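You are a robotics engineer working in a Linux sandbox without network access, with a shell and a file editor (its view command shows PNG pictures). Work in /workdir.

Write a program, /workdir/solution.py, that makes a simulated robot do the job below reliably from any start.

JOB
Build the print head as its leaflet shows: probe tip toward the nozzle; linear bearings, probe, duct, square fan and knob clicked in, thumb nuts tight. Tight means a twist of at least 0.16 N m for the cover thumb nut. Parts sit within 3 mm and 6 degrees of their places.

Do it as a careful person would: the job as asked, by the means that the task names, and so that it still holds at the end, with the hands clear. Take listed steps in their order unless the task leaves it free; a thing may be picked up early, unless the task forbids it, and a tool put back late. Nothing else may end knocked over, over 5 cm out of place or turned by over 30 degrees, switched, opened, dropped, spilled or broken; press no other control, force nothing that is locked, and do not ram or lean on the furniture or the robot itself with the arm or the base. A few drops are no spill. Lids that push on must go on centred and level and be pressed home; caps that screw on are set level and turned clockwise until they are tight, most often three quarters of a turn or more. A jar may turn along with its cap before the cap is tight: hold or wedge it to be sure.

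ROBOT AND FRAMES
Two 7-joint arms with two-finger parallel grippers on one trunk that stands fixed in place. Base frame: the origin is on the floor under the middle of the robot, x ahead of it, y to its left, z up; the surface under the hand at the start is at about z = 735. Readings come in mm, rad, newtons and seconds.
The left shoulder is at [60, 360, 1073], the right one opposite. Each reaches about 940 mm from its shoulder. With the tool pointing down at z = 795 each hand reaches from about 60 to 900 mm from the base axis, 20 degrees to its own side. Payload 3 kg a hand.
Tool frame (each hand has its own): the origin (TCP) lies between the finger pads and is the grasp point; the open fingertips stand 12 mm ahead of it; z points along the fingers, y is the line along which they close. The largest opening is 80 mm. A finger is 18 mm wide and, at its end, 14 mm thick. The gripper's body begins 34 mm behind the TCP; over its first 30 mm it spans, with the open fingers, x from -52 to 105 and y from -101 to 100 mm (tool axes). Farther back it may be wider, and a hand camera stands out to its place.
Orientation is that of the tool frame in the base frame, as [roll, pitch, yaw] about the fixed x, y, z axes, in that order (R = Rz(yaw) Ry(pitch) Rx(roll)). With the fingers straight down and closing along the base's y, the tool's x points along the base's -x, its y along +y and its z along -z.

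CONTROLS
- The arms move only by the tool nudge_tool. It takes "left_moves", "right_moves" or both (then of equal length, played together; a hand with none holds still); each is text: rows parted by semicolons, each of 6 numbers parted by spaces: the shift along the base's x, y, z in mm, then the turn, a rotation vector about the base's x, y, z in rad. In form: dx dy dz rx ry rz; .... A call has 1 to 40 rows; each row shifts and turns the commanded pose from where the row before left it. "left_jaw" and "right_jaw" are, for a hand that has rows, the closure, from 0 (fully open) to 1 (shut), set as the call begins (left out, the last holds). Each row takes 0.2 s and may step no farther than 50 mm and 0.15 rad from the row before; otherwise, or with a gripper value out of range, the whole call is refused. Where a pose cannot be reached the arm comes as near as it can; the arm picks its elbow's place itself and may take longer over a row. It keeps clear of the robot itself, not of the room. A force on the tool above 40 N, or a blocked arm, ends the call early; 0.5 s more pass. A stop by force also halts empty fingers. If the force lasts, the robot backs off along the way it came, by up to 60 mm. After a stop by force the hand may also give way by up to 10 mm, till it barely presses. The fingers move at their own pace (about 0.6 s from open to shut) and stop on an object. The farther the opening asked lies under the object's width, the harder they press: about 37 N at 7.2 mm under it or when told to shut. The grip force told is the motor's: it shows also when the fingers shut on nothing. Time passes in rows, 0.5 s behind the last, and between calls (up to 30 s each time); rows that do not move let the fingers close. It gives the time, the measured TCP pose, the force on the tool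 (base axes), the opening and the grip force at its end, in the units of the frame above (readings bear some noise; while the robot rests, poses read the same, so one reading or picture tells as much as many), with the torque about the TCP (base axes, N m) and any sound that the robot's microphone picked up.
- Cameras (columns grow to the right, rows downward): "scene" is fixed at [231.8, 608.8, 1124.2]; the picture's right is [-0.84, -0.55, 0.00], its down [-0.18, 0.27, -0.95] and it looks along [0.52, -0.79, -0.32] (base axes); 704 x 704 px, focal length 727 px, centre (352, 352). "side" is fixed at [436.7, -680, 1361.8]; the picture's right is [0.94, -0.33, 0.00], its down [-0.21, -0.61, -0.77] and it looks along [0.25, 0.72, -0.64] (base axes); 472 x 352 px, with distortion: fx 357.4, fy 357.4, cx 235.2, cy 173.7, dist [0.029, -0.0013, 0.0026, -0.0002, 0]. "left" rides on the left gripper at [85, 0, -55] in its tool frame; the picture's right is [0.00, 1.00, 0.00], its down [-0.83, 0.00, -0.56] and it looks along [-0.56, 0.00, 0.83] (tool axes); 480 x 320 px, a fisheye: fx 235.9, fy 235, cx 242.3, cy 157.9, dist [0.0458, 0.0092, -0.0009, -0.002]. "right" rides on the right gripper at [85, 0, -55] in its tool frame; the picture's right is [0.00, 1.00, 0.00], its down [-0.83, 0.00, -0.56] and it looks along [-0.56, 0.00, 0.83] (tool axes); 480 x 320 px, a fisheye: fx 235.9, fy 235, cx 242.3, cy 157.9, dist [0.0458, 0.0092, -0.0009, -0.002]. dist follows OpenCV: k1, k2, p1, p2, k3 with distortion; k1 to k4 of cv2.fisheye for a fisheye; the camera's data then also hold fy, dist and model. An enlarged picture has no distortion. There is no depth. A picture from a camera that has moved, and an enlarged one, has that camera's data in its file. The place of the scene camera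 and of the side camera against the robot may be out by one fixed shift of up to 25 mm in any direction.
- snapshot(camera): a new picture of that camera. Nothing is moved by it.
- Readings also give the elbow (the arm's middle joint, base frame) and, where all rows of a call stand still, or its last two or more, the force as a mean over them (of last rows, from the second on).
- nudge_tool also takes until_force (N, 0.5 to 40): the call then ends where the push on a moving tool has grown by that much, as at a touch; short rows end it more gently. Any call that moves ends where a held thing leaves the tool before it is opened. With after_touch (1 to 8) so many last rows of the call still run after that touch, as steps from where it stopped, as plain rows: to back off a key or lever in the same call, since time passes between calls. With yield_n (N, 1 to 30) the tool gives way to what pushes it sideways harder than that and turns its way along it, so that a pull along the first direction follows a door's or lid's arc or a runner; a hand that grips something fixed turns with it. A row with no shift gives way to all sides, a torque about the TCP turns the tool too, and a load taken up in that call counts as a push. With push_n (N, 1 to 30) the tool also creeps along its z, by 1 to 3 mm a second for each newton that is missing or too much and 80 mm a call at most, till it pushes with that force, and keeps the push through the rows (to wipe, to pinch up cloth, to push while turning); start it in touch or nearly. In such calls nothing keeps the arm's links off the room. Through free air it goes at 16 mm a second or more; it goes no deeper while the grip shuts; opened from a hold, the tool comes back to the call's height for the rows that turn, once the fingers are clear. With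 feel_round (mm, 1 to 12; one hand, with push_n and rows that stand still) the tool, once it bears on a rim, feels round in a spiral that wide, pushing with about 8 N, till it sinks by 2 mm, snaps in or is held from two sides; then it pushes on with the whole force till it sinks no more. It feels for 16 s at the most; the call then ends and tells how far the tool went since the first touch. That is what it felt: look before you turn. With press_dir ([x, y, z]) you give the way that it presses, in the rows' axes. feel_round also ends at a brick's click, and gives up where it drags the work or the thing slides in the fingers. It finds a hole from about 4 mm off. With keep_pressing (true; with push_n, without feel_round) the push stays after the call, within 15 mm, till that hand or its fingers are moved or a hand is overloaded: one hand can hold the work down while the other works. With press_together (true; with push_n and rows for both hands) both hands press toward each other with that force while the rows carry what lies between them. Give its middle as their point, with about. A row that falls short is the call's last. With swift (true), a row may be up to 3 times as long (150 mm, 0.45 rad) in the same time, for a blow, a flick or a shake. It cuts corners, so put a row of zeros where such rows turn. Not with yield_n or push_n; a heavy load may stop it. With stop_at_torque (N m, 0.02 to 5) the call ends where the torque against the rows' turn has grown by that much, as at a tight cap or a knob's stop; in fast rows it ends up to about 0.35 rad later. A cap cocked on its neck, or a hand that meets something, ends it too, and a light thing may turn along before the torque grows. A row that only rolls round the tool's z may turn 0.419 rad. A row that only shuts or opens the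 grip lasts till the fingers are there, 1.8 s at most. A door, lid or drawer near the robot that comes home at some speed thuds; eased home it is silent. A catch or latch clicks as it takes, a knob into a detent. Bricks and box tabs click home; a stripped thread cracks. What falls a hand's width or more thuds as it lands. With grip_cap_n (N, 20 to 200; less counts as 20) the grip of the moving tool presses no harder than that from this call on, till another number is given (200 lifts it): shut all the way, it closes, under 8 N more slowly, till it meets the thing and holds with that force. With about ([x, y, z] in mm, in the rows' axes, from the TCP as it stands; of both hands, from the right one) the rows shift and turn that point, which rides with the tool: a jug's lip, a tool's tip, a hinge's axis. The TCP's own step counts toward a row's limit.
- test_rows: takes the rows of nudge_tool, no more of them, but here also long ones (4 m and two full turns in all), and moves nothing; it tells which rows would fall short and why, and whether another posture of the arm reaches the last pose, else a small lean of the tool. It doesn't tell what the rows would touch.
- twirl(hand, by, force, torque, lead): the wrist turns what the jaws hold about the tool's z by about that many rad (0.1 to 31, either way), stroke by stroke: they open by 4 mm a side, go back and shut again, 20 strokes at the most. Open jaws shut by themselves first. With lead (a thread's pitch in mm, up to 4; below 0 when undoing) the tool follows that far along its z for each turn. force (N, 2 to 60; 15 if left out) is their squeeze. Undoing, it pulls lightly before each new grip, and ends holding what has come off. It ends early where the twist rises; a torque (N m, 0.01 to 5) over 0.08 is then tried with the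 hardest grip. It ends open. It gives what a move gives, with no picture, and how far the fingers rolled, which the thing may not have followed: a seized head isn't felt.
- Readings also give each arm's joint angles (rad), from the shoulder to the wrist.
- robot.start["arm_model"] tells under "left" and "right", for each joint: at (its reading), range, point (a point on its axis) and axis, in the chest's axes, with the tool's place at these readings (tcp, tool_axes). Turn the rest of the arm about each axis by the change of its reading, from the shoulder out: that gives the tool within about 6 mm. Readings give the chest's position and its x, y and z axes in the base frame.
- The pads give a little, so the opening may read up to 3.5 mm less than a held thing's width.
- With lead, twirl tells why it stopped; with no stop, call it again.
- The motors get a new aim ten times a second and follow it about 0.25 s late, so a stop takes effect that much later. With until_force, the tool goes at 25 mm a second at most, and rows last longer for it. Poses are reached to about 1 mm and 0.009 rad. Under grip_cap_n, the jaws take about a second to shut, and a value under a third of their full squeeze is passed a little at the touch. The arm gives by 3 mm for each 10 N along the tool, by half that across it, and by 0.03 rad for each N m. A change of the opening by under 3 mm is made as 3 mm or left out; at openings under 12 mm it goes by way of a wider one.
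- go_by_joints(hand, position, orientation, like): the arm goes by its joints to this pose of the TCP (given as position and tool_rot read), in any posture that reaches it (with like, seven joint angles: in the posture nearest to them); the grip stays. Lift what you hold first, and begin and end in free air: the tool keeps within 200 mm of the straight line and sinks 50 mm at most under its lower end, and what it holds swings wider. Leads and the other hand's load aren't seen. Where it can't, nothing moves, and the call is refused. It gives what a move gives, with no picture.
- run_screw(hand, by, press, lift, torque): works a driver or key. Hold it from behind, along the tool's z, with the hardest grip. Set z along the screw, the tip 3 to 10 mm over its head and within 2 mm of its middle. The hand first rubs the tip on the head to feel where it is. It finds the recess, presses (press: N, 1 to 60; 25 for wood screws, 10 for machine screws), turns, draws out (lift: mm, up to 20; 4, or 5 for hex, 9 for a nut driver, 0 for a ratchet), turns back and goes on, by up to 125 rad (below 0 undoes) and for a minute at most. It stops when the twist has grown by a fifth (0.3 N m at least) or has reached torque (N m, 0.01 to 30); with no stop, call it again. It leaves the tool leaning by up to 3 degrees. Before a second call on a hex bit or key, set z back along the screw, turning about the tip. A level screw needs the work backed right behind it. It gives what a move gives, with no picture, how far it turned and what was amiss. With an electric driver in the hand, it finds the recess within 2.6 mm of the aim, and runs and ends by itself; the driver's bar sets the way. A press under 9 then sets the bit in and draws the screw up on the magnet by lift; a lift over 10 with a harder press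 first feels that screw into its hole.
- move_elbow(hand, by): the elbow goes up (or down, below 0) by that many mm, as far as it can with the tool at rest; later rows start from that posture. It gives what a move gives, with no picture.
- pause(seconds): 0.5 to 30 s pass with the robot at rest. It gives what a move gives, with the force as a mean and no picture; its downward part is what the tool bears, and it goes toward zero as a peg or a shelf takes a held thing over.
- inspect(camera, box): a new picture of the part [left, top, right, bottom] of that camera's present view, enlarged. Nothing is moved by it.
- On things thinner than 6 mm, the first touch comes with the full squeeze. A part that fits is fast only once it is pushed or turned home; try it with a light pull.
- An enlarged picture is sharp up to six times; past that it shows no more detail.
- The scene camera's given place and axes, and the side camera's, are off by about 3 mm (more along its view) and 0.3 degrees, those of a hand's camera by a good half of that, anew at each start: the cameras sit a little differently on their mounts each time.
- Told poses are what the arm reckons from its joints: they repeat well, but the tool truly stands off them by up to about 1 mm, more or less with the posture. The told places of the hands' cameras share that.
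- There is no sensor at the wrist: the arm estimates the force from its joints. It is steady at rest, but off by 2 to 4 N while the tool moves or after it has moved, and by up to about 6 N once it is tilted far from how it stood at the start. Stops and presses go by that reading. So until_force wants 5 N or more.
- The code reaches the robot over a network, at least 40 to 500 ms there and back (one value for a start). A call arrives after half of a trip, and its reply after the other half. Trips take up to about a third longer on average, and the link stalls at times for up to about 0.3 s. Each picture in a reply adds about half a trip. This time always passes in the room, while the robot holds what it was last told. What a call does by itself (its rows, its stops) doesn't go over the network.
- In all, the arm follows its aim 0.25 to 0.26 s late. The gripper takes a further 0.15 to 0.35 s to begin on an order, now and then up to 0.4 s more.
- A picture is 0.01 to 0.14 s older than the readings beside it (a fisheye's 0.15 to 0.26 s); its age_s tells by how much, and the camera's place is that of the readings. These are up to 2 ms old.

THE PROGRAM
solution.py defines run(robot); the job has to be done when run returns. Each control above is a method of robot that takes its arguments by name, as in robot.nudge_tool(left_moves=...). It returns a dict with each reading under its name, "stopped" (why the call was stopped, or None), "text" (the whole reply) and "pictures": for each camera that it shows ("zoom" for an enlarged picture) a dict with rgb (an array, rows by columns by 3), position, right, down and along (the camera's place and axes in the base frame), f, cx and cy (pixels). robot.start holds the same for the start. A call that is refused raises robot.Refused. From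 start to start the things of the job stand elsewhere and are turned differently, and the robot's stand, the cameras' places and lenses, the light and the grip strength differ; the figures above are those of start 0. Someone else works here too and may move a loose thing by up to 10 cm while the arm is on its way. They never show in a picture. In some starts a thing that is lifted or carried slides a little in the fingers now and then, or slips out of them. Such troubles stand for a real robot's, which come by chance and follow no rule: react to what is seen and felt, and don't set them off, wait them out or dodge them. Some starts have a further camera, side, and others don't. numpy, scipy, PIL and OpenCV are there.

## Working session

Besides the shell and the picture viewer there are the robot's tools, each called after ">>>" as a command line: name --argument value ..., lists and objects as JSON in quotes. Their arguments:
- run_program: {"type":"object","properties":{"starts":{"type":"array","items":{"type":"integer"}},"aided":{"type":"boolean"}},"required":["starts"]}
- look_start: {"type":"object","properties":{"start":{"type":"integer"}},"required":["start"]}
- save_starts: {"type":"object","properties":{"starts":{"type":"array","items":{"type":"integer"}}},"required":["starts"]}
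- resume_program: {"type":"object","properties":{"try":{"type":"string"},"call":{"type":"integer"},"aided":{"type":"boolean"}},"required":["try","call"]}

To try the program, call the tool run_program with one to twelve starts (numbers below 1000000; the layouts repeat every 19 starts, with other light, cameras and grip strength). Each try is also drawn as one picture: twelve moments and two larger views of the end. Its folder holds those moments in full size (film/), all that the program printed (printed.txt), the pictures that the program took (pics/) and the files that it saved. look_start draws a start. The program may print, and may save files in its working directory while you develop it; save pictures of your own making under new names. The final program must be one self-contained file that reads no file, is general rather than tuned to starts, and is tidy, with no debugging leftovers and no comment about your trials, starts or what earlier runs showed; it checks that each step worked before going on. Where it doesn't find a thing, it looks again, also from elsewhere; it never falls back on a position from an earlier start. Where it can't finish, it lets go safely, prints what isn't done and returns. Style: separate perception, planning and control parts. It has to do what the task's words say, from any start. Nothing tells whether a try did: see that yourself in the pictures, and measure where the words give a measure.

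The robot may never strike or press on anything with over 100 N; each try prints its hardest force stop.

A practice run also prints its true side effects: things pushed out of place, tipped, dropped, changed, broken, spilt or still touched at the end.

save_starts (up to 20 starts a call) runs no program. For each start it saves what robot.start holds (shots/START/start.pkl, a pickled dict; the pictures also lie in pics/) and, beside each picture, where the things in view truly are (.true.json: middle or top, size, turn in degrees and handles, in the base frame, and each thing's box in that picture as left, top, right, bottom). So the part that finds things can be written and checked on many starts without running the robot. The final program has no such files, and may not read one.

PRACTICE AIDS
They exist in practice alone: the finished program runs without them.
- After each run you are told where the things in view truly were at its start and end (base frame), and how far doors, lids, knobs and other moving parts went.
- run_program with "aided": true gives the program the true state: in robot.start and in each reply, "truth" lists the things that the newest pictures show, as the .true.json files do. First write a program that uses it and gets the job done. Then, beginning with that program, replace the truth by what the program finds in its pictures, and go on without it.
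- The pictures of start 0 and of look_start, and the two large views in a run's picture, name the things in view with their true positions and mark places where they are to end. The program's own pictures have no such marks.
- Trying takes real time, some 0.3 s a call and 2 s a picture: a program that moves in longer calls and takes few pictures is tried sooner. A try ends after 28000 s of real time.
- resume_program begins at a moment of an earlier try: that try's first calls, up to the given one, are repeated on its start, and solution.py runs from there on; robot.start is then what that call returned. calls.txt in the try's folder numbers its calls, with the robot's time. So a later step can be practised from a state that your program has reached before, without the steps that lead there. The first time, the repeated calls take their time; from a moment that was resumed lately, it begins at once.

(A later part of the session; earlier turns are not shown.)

```bash
cd /workdir && wc -l src/*.py dev/*.py && cat src/10_geometry.py src/20_kit.py
```

```text
   207 src/10_geometry.py
   224 src/20_kit.py
   261 src/30_view.py
    89 src/32_find.py
    27 src/34_bench.py
    63 src/40_reach.py
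   107 src/42_plan.py
   110 src/50_arm.py
    60 dev/base.py
    41 dev/common.py
    11 dev/f1.py
    18 dev/f2.py
    18 dev/f3.py
  1088 dev/lib.py
    16 dev/mont.py
    21 dev/ortho.py
     9 dev/ov.py
    51 dev/pfit.py
    53 dev/pmodels.py
    15 dev/t1.py
     6 dev/t10.py
    23 dev/t11.py
     5 dev/t2.py
    15 dev/t3.py
    14 dev/t4.py
    23 dev/t5.py
     9 dev/t6.py
    16 dev/t7.py
    10 dev/t8.py
    10 dev/t9.py
    38 dev/x_log.py
    21 dev/x_move.py
    25 dev/x_survey.py
   100 dev/x_try1.py
  2804 total
"""Builds the spare print head as its leaflet shows.

The file has five parts: geometry, the kit's shapes and seats, perception, planning and control.
Lengths are in mm, angles in rad, forces in N. A pose is a 4 x 4 matrix.
"""
import itertools
from dataclasses import dataclass, field
from functools import cached_property, lru_cache

import cv2
import numpy as np
from scipy.spatial import ConvexHull, cKDTree
from scipy.spatial.transform import Rotation

# =====================================================================================
# Geometry
# =====================================================================================

UP = np.array([0.0, 0.0, 1.0])


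def pose(position=(0, 0, 0), turn=(0, 0, 0)):
    """A pose from a position and a rotation vector or matrix."""
    turn = np.asarray(turn, float)
    T = np.eye(4)
    T[:3, :3] = turn if turn.ndim == 2 else cv2.Rodrigues(turn)[0]
    T[:3, 3] = position
    return T


def level_pose(x=0.0, y=0.0, z=0.0, yaw=0.0):
    return pose((x, y, z), (0, 0, yaw))


def shifted(T, shift):
    return pose(shift) @ T


def inverse(T):
    return pose(-T[:3, :3].T @ T[:3, 3], T[:3, :3].T)


def apply(T, points):
    return np.asarray(points, float) @ T[:3, :3].T + T[:3, 3]


def yaw_of(T):
    return np.arctan2(T[1, 0], T[0, 0])


def tilt_of(T):
    return np.arccos(np.clip(T[2, 2], -1, 1))


def turn_between(A, B):
    """The rotation vector, in the outer frame, that turns pose A into pose B."""
    return Rotation.from_matrix(B[:3, :3] @ A[:3, :3].T).as_rotvec()


def gap_between(A, B):
    return np.linalg.norm(B[:3, 3] - A[:3, 3])


def blend(A, B, share):
    return pose((A + share * (B - A))[:3, 3], share * turn_between(A, B)) @ pose(turn=A[:3, :3])


def wrap(angle, period=2 * np.pi):
    return (angle + period / 2) % period - period / 2


def unit(v):
    return v / (np.linalg.norm(v, axis=-1, keepdims=True) + 1e-12)


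def circle(radius, x=0.0, y=0.0, sides=32):
    a = np.arange(sides) * 2 * np.pi / sides
    radius *= 2 / (1 + np.cos(np.pi / sides))
    return np.c_[x + radius * np.cos(a), y + radius * np.sin(a)]


def rectangle(width, depth, x=0.0, y=0.0, corner=0.0, steps=5):
    """A rectangle's outline; its corners are rounded, or with steps=1 cut off."""
    points = []
    for k, (sx, sy) in enumerate(((1, 1), (-1, 1), (-1, -1), (1, -1))):
        for a in (k + np.linspace(0, 1, steps + 1 if corner else 1)) * np.pi / 2:
            points.append((x + sx * (width / 2 - corner) + corner * np.cos(a),
                           y + sy * (depth / 2 - corner) + corner * np.sin(a)))
    return np.array(points)


def lay(outline, level, axis=2):
    """Lays a flat outline into the plane at `level` across the given axis."""
    return np.insert(np.asarray(outline, float), axis, level, axis=1)


def prism(outline, low, high, axis=2):
    return np.r_[lay(outline, low, axis), lay(outline, high, axis)]


def mark(outline, level, axis=2, facing=1):
    """A closed line drawn on a flat face, such as the rim of a hole."""
    line = lay(outline, level, axis)
    return line, np.tile(np.eye(3)[axis] * facing, (len(line), 1))


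def band(outline, level, axis):
    """A closed line drawn round a rod."""
    line = lay(outline, level, axis)
    return line, unit(line + np.roll(line, -1, 0) - 2 * line.mean(0))


class Shape:
    """A rigid thing made of coloured convex solids, with lines marked on its faces."""

    CREASE = np.cos(np.radians(35))

    def __init__(self, solids, marks=(), spacing=0.8):
        self.corners = np.concatenate([points for points, _ in solids])
        self.low, self.high = self.corners.min(0), self.corners.max(0)
        self.middle = (self.low + self.high) / 2
        self.radius = np.linalg.norm(self.corners - self.middle, axis=1).max()
        hulls = [ConvexHull(points) for points, _ in solids]
        self.planes = [np.unique(hull.equations.round(7), axis=0) for hull in hulls]
        self.balls = [(h.points.mean(0), np.linalg.norm(h.points - h.points.mean(0), axis=1).max()) for h in hulls]
        self._sample_edges(hulls, marks, spacing)
        self._sample_faces(hulls, [colour for _, colour in solids], 2.5 * spacing)

    def _sample_edges(self, hulls, marks, spacing):
        segments = [(line, np.roll(line, -1, 0), normals, normals) for line, normals in marks]
        for hull in hulls:
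            normals = hull.equations[:, :3]
            face, corner = np.nonzero(hull.neighbors > np.arange(len(normals))[:, None])
            other = hull.neighbors[face, corner]
            bent = np.sum(normals[face] * normals[other], 1) < 0.9999
            face, corner, other = face[bent], corner[bent], other[bent]
            ends = [hull.points[hull.simplices[face, (corner + k) % 3]] for k in (1, 2)]
            segments.append((*ends, normals[face], normals[other]))
        a, b, one, two = (np.concatenate(column) for column in zip(*segments))
        length = np.linalg.norm(b - a, axis=1)
        count = np.maximum(1, (length / spacing + 0.37).astype(int))
        k = np.repeat(np.arange(len(a)), count)
        share = (np.arange(len(k)) - np.repeat(np.cumsum(count) - count, count) + 0.5) / count[k]
        points = a[k] + (b - a)[k] * share[:, None]
        bare = ~(self.contains(points + 0.2 * one[k] - 0.1 * two[k]) | self.contains(points + 0.2 * two[k] - 0.1 * one[k]))
        k = k[bare]
        self.edge_points, self.edge_tangents = points[bare], unit(b - a)[k]
        self.edge_normals = one[k], two[k]
        agreement = np.sum(one[k] * two[k], 1)
        self.edge_drawn = (agreement < self.CREASE) | (agreement > 0.99999)

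    def _sample_faces(self, hulls, colours, spacing):
        triangles = np.concatenate([hull.points[hull.simplices] for hull in hulls])
        normals = np.concatenate([hull.equations[:, :3] for hull in hulls])
        colours = np.repeat(colours, [len(hull.simplices) for hull in hulls])
        sides = triangles[:, 1:] - triangles[:, :1]
        area = np.cumsum(np.linalg.norm(np.cross(sides[:, 0], sides[:, 1]), axis=1) / 2)
        k = np.searchsorted(area, np.arange(spacing ** 2 / 2, area[-1], spacing ** 2))
        shares = np.outer(np.arange(1, len(k) + 1), (0.7548777, 0.5698403)) % 1
        shares = np.where(shares.sum(1, keepdims=True) > 1, 1 - shares, shares)
        points = triangles[k, 0] + np.einsum('ni,nij->nj', shares, sides[k])
        bare = ~self.contains(points + 0.1 * normals[k])
        self.face_points, self.face_normals, self.face_colours = points[bare], normals[k][bare], colours[k][bare]

    def clearance(self, points):
        """About how far each point is from the shape; below 0 inside it."""
        return np.min([(points @ planes[:, :3].T + planes[:, 3]).max(1) for planes in self.planes], axis=0)

    def contains(self, points):
        return self.clearance(points) < 0

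    def hides(self, points, eye, margin=-0.08):
        """Which points the shape, grown by `margin`, hides from the eye."""
        hidden = np.zeros(len(points), bool)
        rays = unit(eye - points)
        for planes, (centre, radius) in zip(self.planes, self.balls):
            offset = centre - points
            ahead = np.einsum('ij,ij->i', offset, rays)
            reach = radius + 2 * max(margin, 0)
            near = ~hidden & (ahead > -reach) & (np.einsum('ij,ij->i', offset, offset) - ahead ** 2 < reach ** 2)
            if near.any():
                rate = rays[near] @ planes[:, :3].T + 1e-12
                cut = (margin - planes[:, 3] - points[near] @ planes[:, :3].T) / rate
                hidden[near] = np.where(rate < 0, cut, 0).max(1) < np.where(rate > 0, cut, 1e9).min(1)
        return hidden

    def visible_edges(self, eye, most=None):
        """Points on the edges that show from the eye, and the edges' directions."""
        rays = unit(eye - self.edge_points)
        one, two = (np.einsum('ij,ij->i', normals, rays) for normals in self.edge_normals)
        k = np.flatnonzero(((one > 0) != (two > 0)) | (self.edge_drawn & (np.minimum(one, two) > 0.1)))
        k = thin_out(k, most)
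        k = k[~self.hides(self.edge_points[k], eye)]
        return self.edge_points[k], self.edge_tangents[k]

    def visible_faces(self, eye, most=None):
        """Points on the faces that show from the eye, and their colours."""
        k = np.flatnonzero(np.einsum('ij,ij->i', self.face_normals, unit(eye - self.face_points)) > 0.3)
        k = thin_out(k, most)
        k = k[~self.hides(self.face_points[k], eye)]
        return self.face_points[k], self.face_colours[k]


def thin_out(items, most):
    return items if most is None or len(items) <= most else items[np.linspace(0, len(items) - 1, most).astype(int)]


# =====================================================================================
# The kit and the hand: shapes, seats and grips
# =====================================================================================
# Each part's frame has its origin in the plane on which the part lies, with z up.


def post(radius, low, high, x=0.0, y=0.0, sides=24):
    return prism(circle(radius, x, y, sides), low, high)


def peg(radius, low, high, x=0.0, y=0.0, chamfer=0.6):
    return np.r_[post(radius, low, high - chamfer, x, y, 20), lay(circle(radius - chamfer, x, y, 20), high)]


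def block(width, depth, low, high, x=0.0, y=0.0, corner=0.0, steps=5):
    return prism(rectangle(width, depth, x, y, corner, steps), low, high)


def rim(radius, level, x=0.0, y=0.0):
    return mark(circle(radius, x, y, 20 if radius < 4 else 40), level)


def wall_pair(gap, length, top, x, y, axis):
    """Two facing walls along the given axis, with a lead-in at the top."""
    across, along = (x, y) if axis == 1 else (y, x)
    section = ((0, 5.9), (2.7, 5.9), (2.7, top), (1.2, top), (0, top - 1.5))
    return [prism([(across + side * (gap / 2 + u), z) for u, z in section], along - length / 2, along + length / 2, axis)
            for side in (-1, 1)]


def pocket(width, depth, top, x, y):
    return wall_pair(width, depth + 5.4, top, x, y, 1) + wall_pair(depth, width + 0.01, top, x, y, 0)


def square_of(half, x=0.0, y=0.0):
    return [(x + a * half, y + b * half) for a in (-1, 1) for b in (-1, 1)]


def carriage_shape():
    teal = [block(128, 152, 0, 5.9, corner=7.1)]
    teal += pocket(24.6, 15.6, 11.9, -38, 63) + pocket(24.6, 15.6, 11.9, 22, 63) + pocket(43.2, 43.2, 14.9, -8, 22)
    teal += pocket(23, 27, 33, -16, -20) + [block(23, 27, 5.9, 28, -16, -20)]
    teal += wall_pair(12.6, 17.2, 21.9, -51, -36, 1) + [block(12.6, 17.2, 5.9, 13.8, -51, -36)]
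    teal += [peg(2, 5.9, 17.4, 14.5, -10.4), peg(2, 5.9, 17.4, 55, -48), peg(2.9, 5.9, 14.2, 21, -66)]
    for x, y in square_of(16, -16, -20):
        teal += [post(2.7, 5.9, 46.5, x, y, 16), peg(1.5, 46.5, 51.5, x, y)]
    teal += [post(5, 5.9, 29.5, x, 22) for x in (-50, 34)]
    studs = [peg(2.4, 29.5, 63.9, x, 22) for x in (-50, 34)]
    return Shape([(s, 'teal') for s in teal] + [(s, 'metal') for s in studs], spacing=1.2)


def probe_shape():
    outline, end = circle(6, 0, 6), circle(5, 0, 6)
    return Shape([(np.r_[prism(outline, -14, 21, 1), lay(end, 22, 1)], 'metal'),
                  (np.r_[prism(outline, -21, -14, 1), lay(end, -22, 1)], 'orange')], [band(outline, -14, 1)])


def bearing_shape():
    outline = circle(7.5, 0, 7.5)
    marks = [band(outline, x, 0) for x in (-8.8, -7.7, 7.7, 8.8)]
    marks += [mark(circle(6.3, 0, 7.5), 12 * side, 0, side) for side in (-1, 1)]
    return Shape([(np.r_[prism(outline, -11.4, 11.4, 0), prism(circle(6.9, 0, 7.5), -12, 12, 0)], 'metal')], marks)


def duct_shape():
    spout = np.r_[lay(rectangle(16, 15, 0, 7.5), -10.99, 0), lay(rectangle(10.2, 10.4, 2, 17.8), -26.9, 0)]
    return Shape([(block(22, 16, 0, 15, corner=1.5, steps=3), 'purple'), (spout, 'purple')], [rim(4, 15)])


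def blower_shape():
    lugs = ((21, -18), (-19.5, 19.6))
    solids = [post(23, 0, 14.7, sides=48), block(19.8, 26.6, 0, 14.8, -13, -13.7)] + [post(5, 0, 14.7, *p) for p in lugs]
    return Shape([(s, 'black') for s in solids], [rim(14.9, 14.7), rim(7, 14.7)] + [rim(3.2, 14.7, *p) for p in lugs])


def hot_end_shape():
    metal = [block(21.9, 1.6, 0, 15.9, 0, y) for y in np.linspace(-12.2, 12.2, 8)]
    metal += [block(14, 25, 1.5, 14.5), prism(circle(2, 0, 8, 12), -20, -13, 1)]
    nozzle = np.r_[prism(circle(3, 0, 8, 12), -35, -31, 1), [[0, -39, 8]]]
    return Shape([(s, 'metal') for s in metal] + [(block(19.6, 11.9, 1.2, 14.8, 0, -26, 1.5, 3), 'blue'), (nozzle, 'metal')])


def motor_shape():
    solids = [(block(41.8, 41.8, 0, 6, corner=3, steps=1), 'metal'), (block(41.7, 41.7, 6, 18, corner=5, steps=1), 'black'),
              (block(41.8, 41.8, 18, 23.9, corner=3, steps=1), 'metal'), (post(10.7, 23.9, 25.8, sides=32), 'metal'),
              (peg(2.5, 25.8, 57), 'metal')]
    sides = rectangle(41.9, 41.9, corner=4, steps=1)
    return Shape(solids, [rim(1.55, 23.9, *p) for p in square_of(15.5)] + [band(sides, z, 2) for z in (6, 18)])


def body_shape():
    solids = [(block(100, 38, 0, 6.5, corner=5.2), 'orange'), (peg(2.4, 6.5, 17, -17), 'metal')]
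    solids += [(post(6, 6.5, 17.6, x), 'orange') for x in (-42, 42)]
    return Shape(solids, [rim(12.3, 6.5), rim(2.8, 17.6, -42), rim(2.8, 17.6, 42)])


def ring_shape(radius, height, colour, rims):
    solid = np.r_[post(radius, 0.6, height - 0.6, sides=32), post(radius - 0.6, 0, height, sides=32)]
    return Shape([(solid, colour)], [rim(r, height) for r in rims], spacing=0.6)


def cover_shape():
    return Shape([(block(100, 32, 0, 7, corner=5.2), 'white')], [rim(4.05, 7), rim(3.7, 7, -42), rim(3.7, 7, 42)])


def nut_shape():
    return Shape([(post(11.1, 4.6, 12.9, sides=48), 'red'), (post(7, 0, 4.6), 'red')], [rim(4.55, 13), rim(2.8, 13)], 0.6)


def knob_shape():
    cap = np.r_[post(8, 7.2, 9.2, sides=32), lay(circle(7.2), 10)]
    return Shape([(post(11.8, 0.3, 7.2, sides=48), 'yellow'), (cap, 'yellow')], spacing=0.6)


def fan_shape():
    return Shape([(block(41, 41, 0, 10, corner=3.1), 'black')], [rim(17.9, 10), rim(6, 10)] + [rim(2.5, 10, *p) for p in square_of(16)])


@lru_cache(maxsize=None)
def hand_shape(opening):
    """The gripper in its tool frame: fingers, palm, the box on its back and the wrist."""
    solids = []
    for side in (-1, 1):
        def section(width, inner, outer, z):
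            return lay(rectangle(width, outer - inner, 0, side * (opening + inner + outer) / 2), z)
        solids += [np.r_[section(12, 0, 14.5, 12), section(18, 0, 14.5, 9), section(18, 0, 15, -6)],
                   np.r_[section(18, 6, 15, -6), section(21, 11, 26.5, -23), section(21, 11, 26.5, -35)]]
    solids.append(np.concatenate([lay(rectangle(x, y), z) for x, y, z in
                                  ((34, 194, -34), (42, 206, -42), (64, 206, -95), (44, 206, -126))]))
    solids += [block(26, 36, -86, -44, -40), post(65, -260, -100, sides=12)]
    return Shape([(s, 'white') for s in solids], spacing=20)


def pads_shape(opening):
    """The two faces of each finger pad that the hand's camera sees, in the tool frame."""
    faces = []
    for side in (-1, 1):
        faces += [block(0.02, 9.4, -5.15, 9.7, 9, side * (opening + 9.4) / 2), block(18, 8.1, -5.15, -5.13, 0, side * (opening + 8.1) / 2)]
    return Shape([(s, 'black') for s in faces], spacing=0.6)


@dataclass(frozen=True)
class Grip:
    """A way to hold a part, in the part's frame."""
    x: float
    y: float
    closing: float      # the direction along which the fingers close
    width: float
    tips: float         # the fingertips' height over the part's base
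    cost: float = 0.0


@dataclass(eq=False)
class Kind:
    """One kind of part."""
    name: str
    shape: Shape
    cue: str            # the colour by which it is first spotted
    turns: int          # how many turned poses look and fit alike; 0 for a round part
    grips: list
    axis: tuple = None  # for a part that lies like a rod

    def yaws(self, step):
        return np.arange(0, 2 * np.pi / self.turns, step) if self.turns else [0.0]

    @property
    def twins(self):
        """The turns that change nothing."""
        return [level_pose(yaw=yaw) for yaw in np.linspace(0, 2 * np.pi, self.turns or 36, endpoint=False)]


@dataclass(eq=False)
class Seat:
    """Where a part belongs, in the carriage's frame."""
    kind: Kind
    place: tuple
    entry: float        # how far over its seat the part is clear of what it goes on or in
    fixing: str = 'rests'
    slide: float = 0.0  # the last stretch, down which it slides by itself because the hand has no room
    host: Kind = None   # the part that it goes on, if not the carriage

    @property
    def pose(self):
        return pose(self.place)


TABLE_Z = 735.0
ALONG_X, ALONG_Y = 0.0, np.pi / 2
HAND_CAMERA = Shape([(block(40, 32, -88, -48, 91), 'black')], spacing=20)

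CARRIAGE = Kind('carriage', carriage_shape(), 'teal', 1, [Grip(-16, -20, ALONG_X, 28.4, 12)])
PROBE = Kind('probe', probe_shape(), 'orange', 1, [Grip(0, -20, ALONG_X, 12, 1.5), Grip(0, 0, ALONG_Y, 44, 1.5, 1)], (0, 1, 0))
BEARING = Kind('bearing', bearing_shape(), 'metal', 2, [Grip(0, 0, ALONG_X, 24, 7.5), Grip(0, 0, ALONG_Y, 15, 1.5, 1)], (1, 0, 0))
DUCT = Kind('duct', duct_shape(), 'purple', 1, [Grip(-8, 1.5, ALONG_X, 38, 4), Grip(0, 0, ALONG_Y, 16, 5, 0.5)])
BLOWER = Kind('blower', blower_shape(), 'black', 1, [Grip(-15, -1.2, ALONG_Y, 51.6, 8.5)])
HOT_END = Kind('hot end', hot_end_shape(), 'blue', 1, [Grip(0, 0, ALONG_X, 22, 6.5)])
MOTOR = Kind('motor', motor_shape(), 'metal', 4, [Grip(0, 0, ALONG_Y, 5, 39), Grip(0, 0, ALONG_X, 42, 14, 1)])
BODY = Kind('extruder body', body_shape(), 'orange', 1, [Grip(24, 0, ALONG_Y, 38, 1)])
IDLER = Kind('idler wheel', ring_shape(8, 10, 'metal', (6.15, 4.7, 3.25)), 'metal', 0, [Grip(0, 0, ALONG_Y, 16, 1.5)])
GEAR = Kind('drive gear', ring_shape(6.95, 14, 'yellow', (3.3,)), 'yellow', 0, [Grip(0, 0, ALONG_Y, 14, 6)])
COVER = Kind('cover', cover_shape(), 'white', 2, [Grip(-8, 0, ALONG_Y, 32, 1)])
NUT = Kind('thumb nut', nut_shape(), 'red', 0, [Grip(0, 0, ALONG_Y, 22, 2.5)])
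KNOB = Kind('knob', knob_shape(), 'yellow', 0, [Grip(0, 0, ALONG_Y, 24, 1)])
FAN = Kind('square fan', fan_shape(), 'black', 4, [Grip(0, 0, ALONG_X, 41, 1.5)])
KINDS = (PROBE, BEARING, DUCT, BLOWER, HOT_END, MOTOR, BODY, IDLER, GEAR, COVER, NUT, KNOB, FAN)

# The leaflet's steps, in its order.
SEATS = (Seat(PROBE, (-51, -36, 13.9), 8, 'clicks'),
         Seat(BEARING, (-38, 63, 5.9), 6, 'clicks'),
         Seat(BEARING, (22, 63, 5.9), 6, 'clicks'),
         Seat(DUCT, (21, -66, 5.9), 8.3, 'clicks'),
         Seat(BLOWER, (34, -30, 5.9), 11.5, slide=7.5),
         Seat(HOT_END, (-16, -20, 28), 5),
         Seat(MOTOR, (-8, 22, 5.9), 9),
         Seat(BODY, (-8, 22, 29.9), 34),
         Seat(IDLER, (-25, 22, 36.4), 10.5, host=BODY),
         Seat(GEAR, (-8, 22, 31.8), 31, host=MOTOR),
         Seat(COVER, (-8, 22, 47.5), 16.5),
         Seat(NUT, (-50, 22, 54.5), 9.5, 'screws'),
         Seat(NUT, (34, 22, 54.5), 9.5, 'screws'),
         Seat(KNOB, (-8, 22, 56), 7, 'clicks', host=MOTOR),
         Seat(FAN, (-16, -20, 46.5), 5, 'clicks'))
```

```bash
cd /workdir && cat src/30_view.py src/32_find.py src/34_bench.py
```

```text
# =====================================================================================
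# Perception
# =====================================================================================

# colour: hue, the hue's half width (degrees), least saturation
HUES = {'teal': (168, 26, 0.3), 'green': (97, 30, 0.4), 'orange': (18, 15, 0.5), 'red': (-3, 15, 0.42),
        'yellow': (47, 17, 0.36), 'purple': (278, 30, 0.3), 'blue': (222, 22, 0.42)}


def ramp(value, low, high):
    return np.clip((value - low) / (high - low), 0, 1).astype(np.float32)


def sample(image, pixels):
    """Reads an image between its pixels; `pixels` has the form rows x columns x 2."""
    return cv2.remap(image, np.ascontiguousarray(pixels, np.float32), None, cv2.INTER_LINEAR, borderMode=cv2.BORDER_REPLICATE)


class View:
    """One picture with its camera. `blockers` are (shape, pose) pairs that may stand in the way."""

    def __init__(self, picture, mount_error=np.eye(4), blockers=(), told=None):
        axes = np.array([picture['right'], picture['down'], picture['along']], float).T
        self.told = pose(picture['position'], Rotation.from_matrix(axes).as_matrix()) if told is None else told
        self.camera = self.told @ mount_error
        self.focal = np.array([picture['f'], picture.get('fy', picture['f'])], float)
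        self.centre = np.array([picture['cx'], picture['cy']], float) - 0.5
        self.fisheye = picture.get('model') == 'fisheye'
        self.radial = np.array(picture.get('dist', ()), float)[:4 if self.fisheye else 2]
        self.image = cv2.GaussianBlur(np.asarray(picture['rgb'], np.float32), (0, 0), 0.8)
        self.size = np.array(self.image.shape[1::-1])
        self.blockers = list(blockers)
        self._fields = {}

    def _stretch(self, r):
        return 1 + sum(k * r ** (2 * i + 2) for i, k in enumerate(self.radial))

    def to_pixels(self, local):
        """Projects points that are given in the camera's frame."""
        if not len(self.radial):
            return local[..., :2] / np.maximum(local[..., 2:], 1) * self.focal + self.centre
        out = np.linalg.norm(local[..., :2], axis=-1, keepdims=True) + 1e-9
        r = np.arctan2(out, local[..., 2:]) if self.fisheye else out / np.maximum(local[..., 2:], 1)
        return local[..., :2] / out * r * self._stretch(r) * self.focal + self.centre

    def project(self, points):
        return self.to_pixels(apply(inverse(self.camera), points))

    def on_level(self, pixels, z):
        """Where the rays through these pixels meet the level z."""
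        flat = (np.asarray(pixels, float) - self.centre) / self.focal
        r = seen = np.linalg.norm(flat, axis=-1, keepdims=True) + 1e-9
        for _ in range(6):
            r = seen / self._stretch(r)
        angle = r if self.fisheye else np.arctan(r)
        rays = np.concatenate([flat / seen * np.sin(angle), np.cos(angle)], -1) @ self.camera[:3, :3].T
        return self.camera[:3, 3] + rays * (z - self.camera[2, 3]) / np.minimum(rays[..., 2:], -0.05)

    def scale_at(self, point):
        """Pixels per mm at a point."""
        return self.focal[0] / np.linalg.norm(point - self.camera[:3, 3])

    def shows(self, points, border=2.0):
        """Which points are in the picture and behind no blocker."""
        pixels = self.project(points)
        clear = np.all((pixels > border) & (pixels < self.size - 1 - border), axis=1)
        for shape, T in self.blockers:
            back = inverse(T)
            clear[clear] = ~shape.hides(apply(back, points[clear]), apply(back, self.camera[:3, 3]), 0.8)
        return clear

    @cached_property
    def table_colour(self):
        pixels = self.image[::4, ::4].reshape(-1, 3)
        grey = pixels[(np.ptp(pixels, axis=1) < 0.22 * pixels.max(1)) & (pixels.max(1) > 25)]
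        return np.median(grey, axis=0) if len(grey) > 100 else np.full(3, 100.0)

    @cached_property
    def noise(self):
        return max(0.15, np.median(np.linalg.norm(self.image[::3, 2:] - self.image[::3, :-2], axis=2)) / 2)

    @cached_property
    def colours(self):
        """For each colour, how well each pixel has it (0 to 1)."""
        balanced = (self.image / self.table_colour).astype(np.float32)
        hue, saturation, value = cv2.split(cv2.cvtColor(balanced, cv2.COLOR_RGB2HSV))
        lit = ramp(saturation * value, 0.06, 0.14)
        maps = {name: lit * ramp(-np.abs(wrap(hue - middle, 360)), -width - 4, -width + 4) * ramp(saturation, least - 0.08, least + 0.08)
                for name, (middle, width, least) in HUES.items()}
        maps['black'] = ramp(-value, -0.62, -0.48) * (1 - ramp(saturation * value, 0.14, 0.22))
        maps['white'] = ramp(value, 1.05, 1.25) * ramp(-saturation, -0.28, -0.2)
        maps['metal'] = self.relief * (1 - lit * ramp(saturation, 0.3, 0.45))
        maps['table'] = ramp(-self.relief, -0.8, -0.4) * ramp(-saturation, -0.3, -0.2) * ramp(value, 0.25, 0.4)
        return maps

    @cached_property
    def _edges(self):
        """Each pixel's edge direction as a doubled angle, scaled to 0..1 by how sharp the edge is."""
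        dx, dy = (cv2.Sobel(self.image, cv2.CV_32F, *order, scale=1 / 8) for order in ((1, 0), (0, 1)))
        xx, yy, xy = ((a * b).sum(2) for a, b in ((dx, dx), (dy, dy), (dx, dy)))
        ridge = cv2.morphologyEx(np.sqrt(xx + yy), cv2.MORPH_TOPHAT, cv2.getStructuringElement(cv2.MORPH_ELLIPSE, (7, 7)))
        tensor = cv2.GaussianBlur(np.dstack([xx - yy, 2 * xy, xx + yy + 1e-6]), (0, 0), 0.7)
        return tensor[..., :2] / tensor[..., 2:] * ramp(ridge, 0.8 * self.noise, 1.5 + 2.5 * self.noise)[..., None]

    @cached_property
    def relief(self):
        return np.linalg.norm(self._edges, axis=2)

    def edge_field(self, blur):
        blur = round(max(blur, 0.7), 1)
        if blur not in self._fields:
            self._fields[blur] = cv2.GaussianBlur(self._edges, (0, 0), blur) * max(1.0, blur / 1.5)
        return self._fields[blur]

    def edges_of(self, shape, T, most=None, border=2.0):
        """A shape's visible edge points (in its own frame), their pixels and the edges' normals in the picture."""
        points, tangents = shape.visible_edges(apply(inverse(T), self.camera[:3, 3]), most)
        world = apply(T, points)
        pixels = self.project(world)
        along = (self.project(apply(T, points + 0.1 * tangents)) - pixels) / (0.1 * self.scale_at(T[:3, 3]))
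        keep = self.shows(world, border) & (np.linalg.norm(along, axis=1) > 0.25)
        return points[keep], pixels[keep], unit(along[keep])[:, ::-1] * (1, -1)

    def faces_of(self, shape, T, most=None):
        """A shape's visible face points (in its own frame), by colour. Bare metal has none of its own."""
        points, colours = shape.visible_faces(apply(inverse(T), self.camera[:3, 3]), most)
        keep = self.shows(apply(T, points)) & (colours != 'metal')
        return {colour: points[keep & (colours == colour)] for colour in np.unique(colours[keep])}

    def _slopes_across(self, pixels, normals, span):
        """How sharply the colour changes along short lines across edge points; soft shading is left out."""
        lines = pixels[:, None] + normals[:, None] * np.arange(-span - 5, span + 6)[:, None]
        profile = sum(sample(self.image, lines + k * (normals[:, None, ::-1] * (-1, 1))) for k in (-2, 0, 2)) / 3
        slope = np.linalg.norm(profile[:, 2:] - profile[:, :-2], axis=2) / 2
        return cv2.morphologyEx(slope, cv2.MORPH_TOPHAT, np.ones((1, 9)))[:, 4:-4]

    def edge_share(self, shape, T):
        """The share of a shape's edges that show as sharp edges in the picture."""
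        _, pixels, normals = self.edges_of(shape, T, 500, 8)
        if len(pixels) < 12:
            return 0.0
        near = int(np.clip(round(0.3 * self.scale_at(T[:3, 3])), 1, 3))
        return float(ramp(self._slopes_across(pixels, normals, near).max(1), 0.6 * self.noise, 0.6 + 1.6 * self.noise).mean())

    def match_edges(self, shape, T, reach):
        """Seeks the picture's edges within `reach` of the shape's.

        Gives the shape's points, the pixels found, the normals (scaled from pixels to mm) and weights.
        """
        scale = self.scale_at(apply(T, shape.middle))
        span = max(3, int(reach * scale))
        points, pixels, normals = self.edges_of(shape, T, 1500, span + 3)
        if not len(points):
            return points, pixels, normals, np.zeros(0)
        steps = np.arange(1 - span, span)
        slope = self._slopes_across(pixels, normals, span)
        before, at, after = slope[:, :-2], slope[:, 1:-1], slope[:, 2:]
        peaks = (at >= before) & (at > after) & (at > 0.4 + self.noise)
        best = np.arange(len(points)), np.argmax(peaks * np.sqrt(at) * np.exp(-(steps / span) ** 2), axis=1)
        offset = steps[best[1]] + 0.5 * (before - after)[best] / np.minimum((before - 2 * at + after)[best], -1e-6)
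        ok = peaks[best]
        found = pixels[ok] + normals[ok] * offset[ok, None]
        return points[ok], found, normals[ok] / scale, np.minimum(at[best][ok] / 6, 1)


def likeness(view, shape, T, shifts=np.zeros((1, 3)), slack=0.3):
    """How well a view shows the shape at T, shifted by each of `shifts`: its edges' and its colours' share."""
    middle = apply(T, shape.middle)

    def moved(points):
        world = apply(T, points)
        pixels = view.project(world)
        rates = np.stack([view.project(world + step) - pixels for step in np.eye(3)])
        return (shifts @ rates.reshape(3, -1)).reshape(len(shifts), -1, 2) + pixels

    points, _, normals = view.edges_of(shape, T, 260)
    if len(points) < 12:
        return np.zeros(len(shifts)), np.zeros(len(shifts))
    doubled = np.c_[normals[:, 0] ** 2 - normals[:, 1] ** 2, 2 * normals[:, 0] * normals[:, 1]]
    seen = sample(view.edge_field(slack * view.scale_at(middle)), moved(points))
    edges = seen.reshape(len(shifts), -1) @ doubled.ravel() / len(points)
    faces = [sample(view.colours[colour], moved(points)) for colour, points in view.faces_of(shape, T, 120).items()]
    return edges, np.concatenate(faces, axis=1).mean(1) if faces else np.ones(len(shifts))


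def score(view, shape, T):
    return view.edge_share(shape, T) * float(likeness(view, shape, T)[1][0])


def search(view, shape, poses, shifts, slack, count=1):
    """Tries each pose with each shift; gives the best few that are unlike each other."""
    ranked = []
    for T in poses:
        edges, colour = likeness(view, shape, T, shifts, slack)
        merit = (edges + 0.15) * colour
        ranked.append((merit.max(), shifted(T, shifts[merit.argmax()])))
    best = []
    for _, T in sorted(ranked, key=lambda item: -item[0]):
        if len(best) < count and all(np.linalg.norm(turn_between(T, B)) > 0.15 or gap_between(T, B) > 4 for B in best):
            best.append(T)
    return best


def shift_grid(reach, step, axes=np.eye(3)[:2]):
    line = np.arange(-round(reach / step), round(reach / step) + 1) * step
    return np.array([(a, b) for a in line for b in line if np.hypot(a, b) <= reach + step / 2]) @ axes


def adjust(views, shapes, place, spread, reaches, guess=0.0):
    """Robust least squares on edges, with one shape for each view.

    place(x) gives each shape's pose, and `spread` how far each unknown is expected to be from 0.
    """
    spread = np.asarray(spread, float)
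    x = guess / spread
    for reach in reaches:
        matches = [view.match_edges(shape, T, reach) for view, shape, T in zip(views, shapes, place(x * spread))]
        trust = np.concatenate([weights * 40 / max(len(weights), 80) for *_, weights in matches]) / 0.07 ** 2

        def misfit(x):
            return np.concatenate([np.sum((view.project(apply(T, points)) - pixels) * normals, 1)
                                   for view, T, (points, pixels, normals, _) in zip(views, place(x * spread), matches)])

        start = misfit(x)
        slopes = np.array([(misfit(x + 1e-3 * e) - start) / 1e-3 for e in np.eye(len(x))]).T
        step = np.zeros(len(x))
        for _ in range(5):
            weights = trust / (1 + ((start + slopes @ step) / (0.35 * reach)) ** 2) ** 2
            step = -np.linalg.solve(slopes.T @ (slopes * weights[:, None]) + np.eye(len(x)), slopes.T @ (weights * start) + x)
        x = x + step
    return x * spread


def refine(views, shape, T, spread, frame=None, reaches=(2.0, 1.4, 1.0, 0.7, 0.5)):
    """Fits a pose to the edges. `spread` is for three shifts and three turns in `frame` (level at T if left out)."""
    frame = pose(T[:3, 3]) if frame is None else frame
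    local = inverse(frame) @ T

    def place(x):
        return [frame @ pose(x[:3], x[3:]) @ local] * len(views)

    return place(adjust(views, [shape] * len(views), place, spread, reaches))[0]


def calibrate(views, carriage, pad_view, tool, opening):
    """How a hand camera truly sits against its told place, and the carriage's pose.

    It takes views of the carriage from several sides and one of the hand's own pads.
    """
    def place(x):
        error = pose(x[4:7], x[7:10])
        things = [shifted(carriage @ level_pose(*x[:4]), sag) for sag in x[16:].reshape(-1, 3)] + [tool @ pose(x[10:13], x[13:16])]
        return [view.camera @ inverse(view.told @ error) @ T for view, T in zip(views + [pad_view], things)]

    spread = [5, 5, 0.7, 0.05, 2, 2, 4] + [0.005] * 3 + [0.05] * 3 + [0.001] * 3 + [0.25] * 3 * len(views)
    shapes = [CARRIAGE.shape] * len(views) + [pads_shape(opening)]
    x = adjust(views, shapes, place, spread, (6, 5, 4, 3, 2, 1.4))
    x = adjust(views + [pad_view], shapes, place, spread, (3, 2.5, 2, 1.4, 1.0, 0.7), x)
    return pose(x[4:7], x[7:10]), carriage @ level_pose(*x[:4])


@dataclass(eq=False)
class Sighting:
    """A part, where it was seen and how well it matched."""
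    kind: Kind
    pose: np.ndarray
    score: float = 0.0

    @property
    def middle(self):
        return apply(self.pose, self.kind.shape.middle)


@lru_cache(maxsize=None)
def cue_of(kind):
    """The middle of a part's telling colour and the area that it covers, seen from above."""
    points = kind.shape.face_points[kind.shape.face_colours == kind.cue]
    return points.mean(0), ConvexHull(points[:, :2]).volume


def spots(view, kind):
    """Points where a patch of about the part's colour and size shows."""
    middle, area = cue_of(kind)
    level = TABLE_Z + middle[2]
    cue = view.colours[kind.cue]
    if kind.cue == 'metal':
        blur = 0.6 * np.sqrt(area / np.pi) * view.scale_at(view.on_level(view.centre, level)) / 2
        small = cv2.resize(cue, None, fx=0.5, fy=0.5, interpolation=cv2.INTER_AREA)
        blobs = cv2.GaussianBlur(small, (0, 0), blur) - cv2.GaussianBlur(small, (0, 0), 2.5 * blur)
        peaks = (blobs > 0.09) & (blobs == cv2.dilate(blobs, np.ones((int(2 * blur) * 2 + 1,) * 2)))
        return list(view.on_level(2 * np.argwhere(peaks)[:, ::-1] + 0.5, level))
    mask = (cue > 0.5) & (view.relief < 0.6) if kind.cue == 'white' else cue > 0.5
    outlines, _ = cv2.findContours(cv2.morphologyEx(np.uint8(mask), cv2.MORPH_OPEN, np.ones((3, 3))), cv2.RETR_LIST, cv2.CHAIN_APPROX_SIMPLE)
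    patches = [cv2.moments(np.float32(view.on_level(outline[:, 0], level)[:, :2])) for outline in outlines if len(outline) > 3]
    return [np.array([m['m10'] / m['m00'], m['m01'] / m['m00'], level]) for m in patches if 0.4 * area < m['m00'] < 1.6 * area + 200]


def bare_round(view, points, gaps):
    """How much bare table shows round the outline of these points, at the given gaps from it."""
    pixels = view.project(points)
    outward = unit(circle(1.0, sides=48))
    outline = pixels[np.argmax(outward @ pixels.T, axis=1)]
    ring = np.concatenate([outline + outward * gap * view.scale_at(points[0]) for gap in gaps])
    ring = ring[view.shows(view.on_level(ring, TABLE_Z))]
    return float(sample(view.colours['table'], ring[None]).mean()) if len(ring) else 0.0


def sightings(view, kind):
    """Everything in a view that may be this part, lying on the table."""
    middle, _ = cue_of(kind)
    room = lay(circle(np.linalg.norm(kind.shape.corners - middle, axis=1).max()), 0)
    return [sight(view, kind, spot) for spot in spots(view, kind) if bare_round(view, spot + room, (5, 9)) > 0.6]


def along_streaks(views, kind, T):
    """Turns a lying rod until it runs along the streaks of light on it."""
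    turns = np.linspace(-0.3, 0.3, 61)
    votes = np.exp(-turns ** 2) * 1e-3
    for view in views:
        points = apply(T, kind.shape.visible_faces(apply(inverse(T), view.camera[:3, 3]))[0])
        points = points[view.shows(points)]
        if len(points):
            pixels = view.project(points)
            seen = sample(view.edge_field(1.5), pixels[None])[0] @ (1, 1j)
            for k, turn in enumerate(turns):
                way = unit(view.project(points + (T @ level_pose(yaw=turn))[:3, :3] @ kind.axis) - pixels) @ (1, 1j)
                votes[k] += np.abs(seen) @ np.exp(-(np.angle(-seen / way ** 2) / 0.15) ** 2)
    return T @ level_pose(yaw=turns[votes.argmax()])


def fit_lying(views, kind, T, slack, height_spread=0.01):
    """Fits the pose of a part that lies level."""
    reaches = (2.5 * slack, 1.5 * slack, slack)
    T = refine(views, kind.shape, T, (3, 3, height_spread, 1e-4, 1e-4, 0.1 if kind.turns else 1e-4), reaches=reaches)
    if kind.axis:
        T = refine(views, kind.shape, along_streaks(views, kind, T), (3, 3, height_spread, 1e-4, 1e-4, 1e-4), reaches=reaches)
    return T


def sight(view, kind, spot, reach=None):
    """The best pose on the table for a part whose telling colour is near `spot`."""
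    shape, (middle, _) = kind.shape, cue_of(kind)
    slack = 0.5 + shape.radius / 50
    reach = reach or 4 + shape.radius / 4
    poses = [level_pose(*spot[:2], TABLE_Z, yaw) @ level_pose(*-middle[:2]) for yaw in kind.yaws(3 * slack / shape.radius)]
    found = [fit_lying([view], kind, T, slack) for T in search(view, shape, poses, shift_grid(reach, 1.2 * slack), slack, 3)]
    merits = [score(view, shape, T) * bare_round(view, apply(T, shape.corners), (5, 9)) for T in found]
    return Sighting(kind, found[np.argmax(merits)], max(merits))


@dataclass
class Bench:
    """What is known of the things on the table."""
    carriage: np.ndarray = None
    seated: dict = field(default_factory=dict)      # seat: the part's pose in the carriage's frame
    loose: list = field(default_factory=list)
    clutter: np.ndarray = field(default_factory=lambda: np.zeros((0, 3)))

    def mounted(self):
        return [(seat.kind.shape, self.carriage @ T) for seat, T in self.seated.items()]

    def built(self):
        return [(CARRIAGE.shape, self.carriage)] + self.mounted()

    def obstacles(self, but=None):
        things = self.built() + [(seen.kind.shape, seen.pose) for seen in self.loose if seen is not but]
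        return np.concatenate([apply(T, outer_points(shape)) for shape, T in things] + [self.clutter])

    def target(self, seat):
        """Where a part has to go, given how its host has come to sit."""
        for host, T in self.seated.items():
            if host.kind is seat.host:
                twin = min((T @ W for W in host.kind.twins), key=lambda T: abs(yaw_of(T)))
                return self.carriage @ pose((*apply(twin @ inverse(host.pose), seat.place)[:2], seat.place[2]))
        return self.carriage @ seat.pose
```

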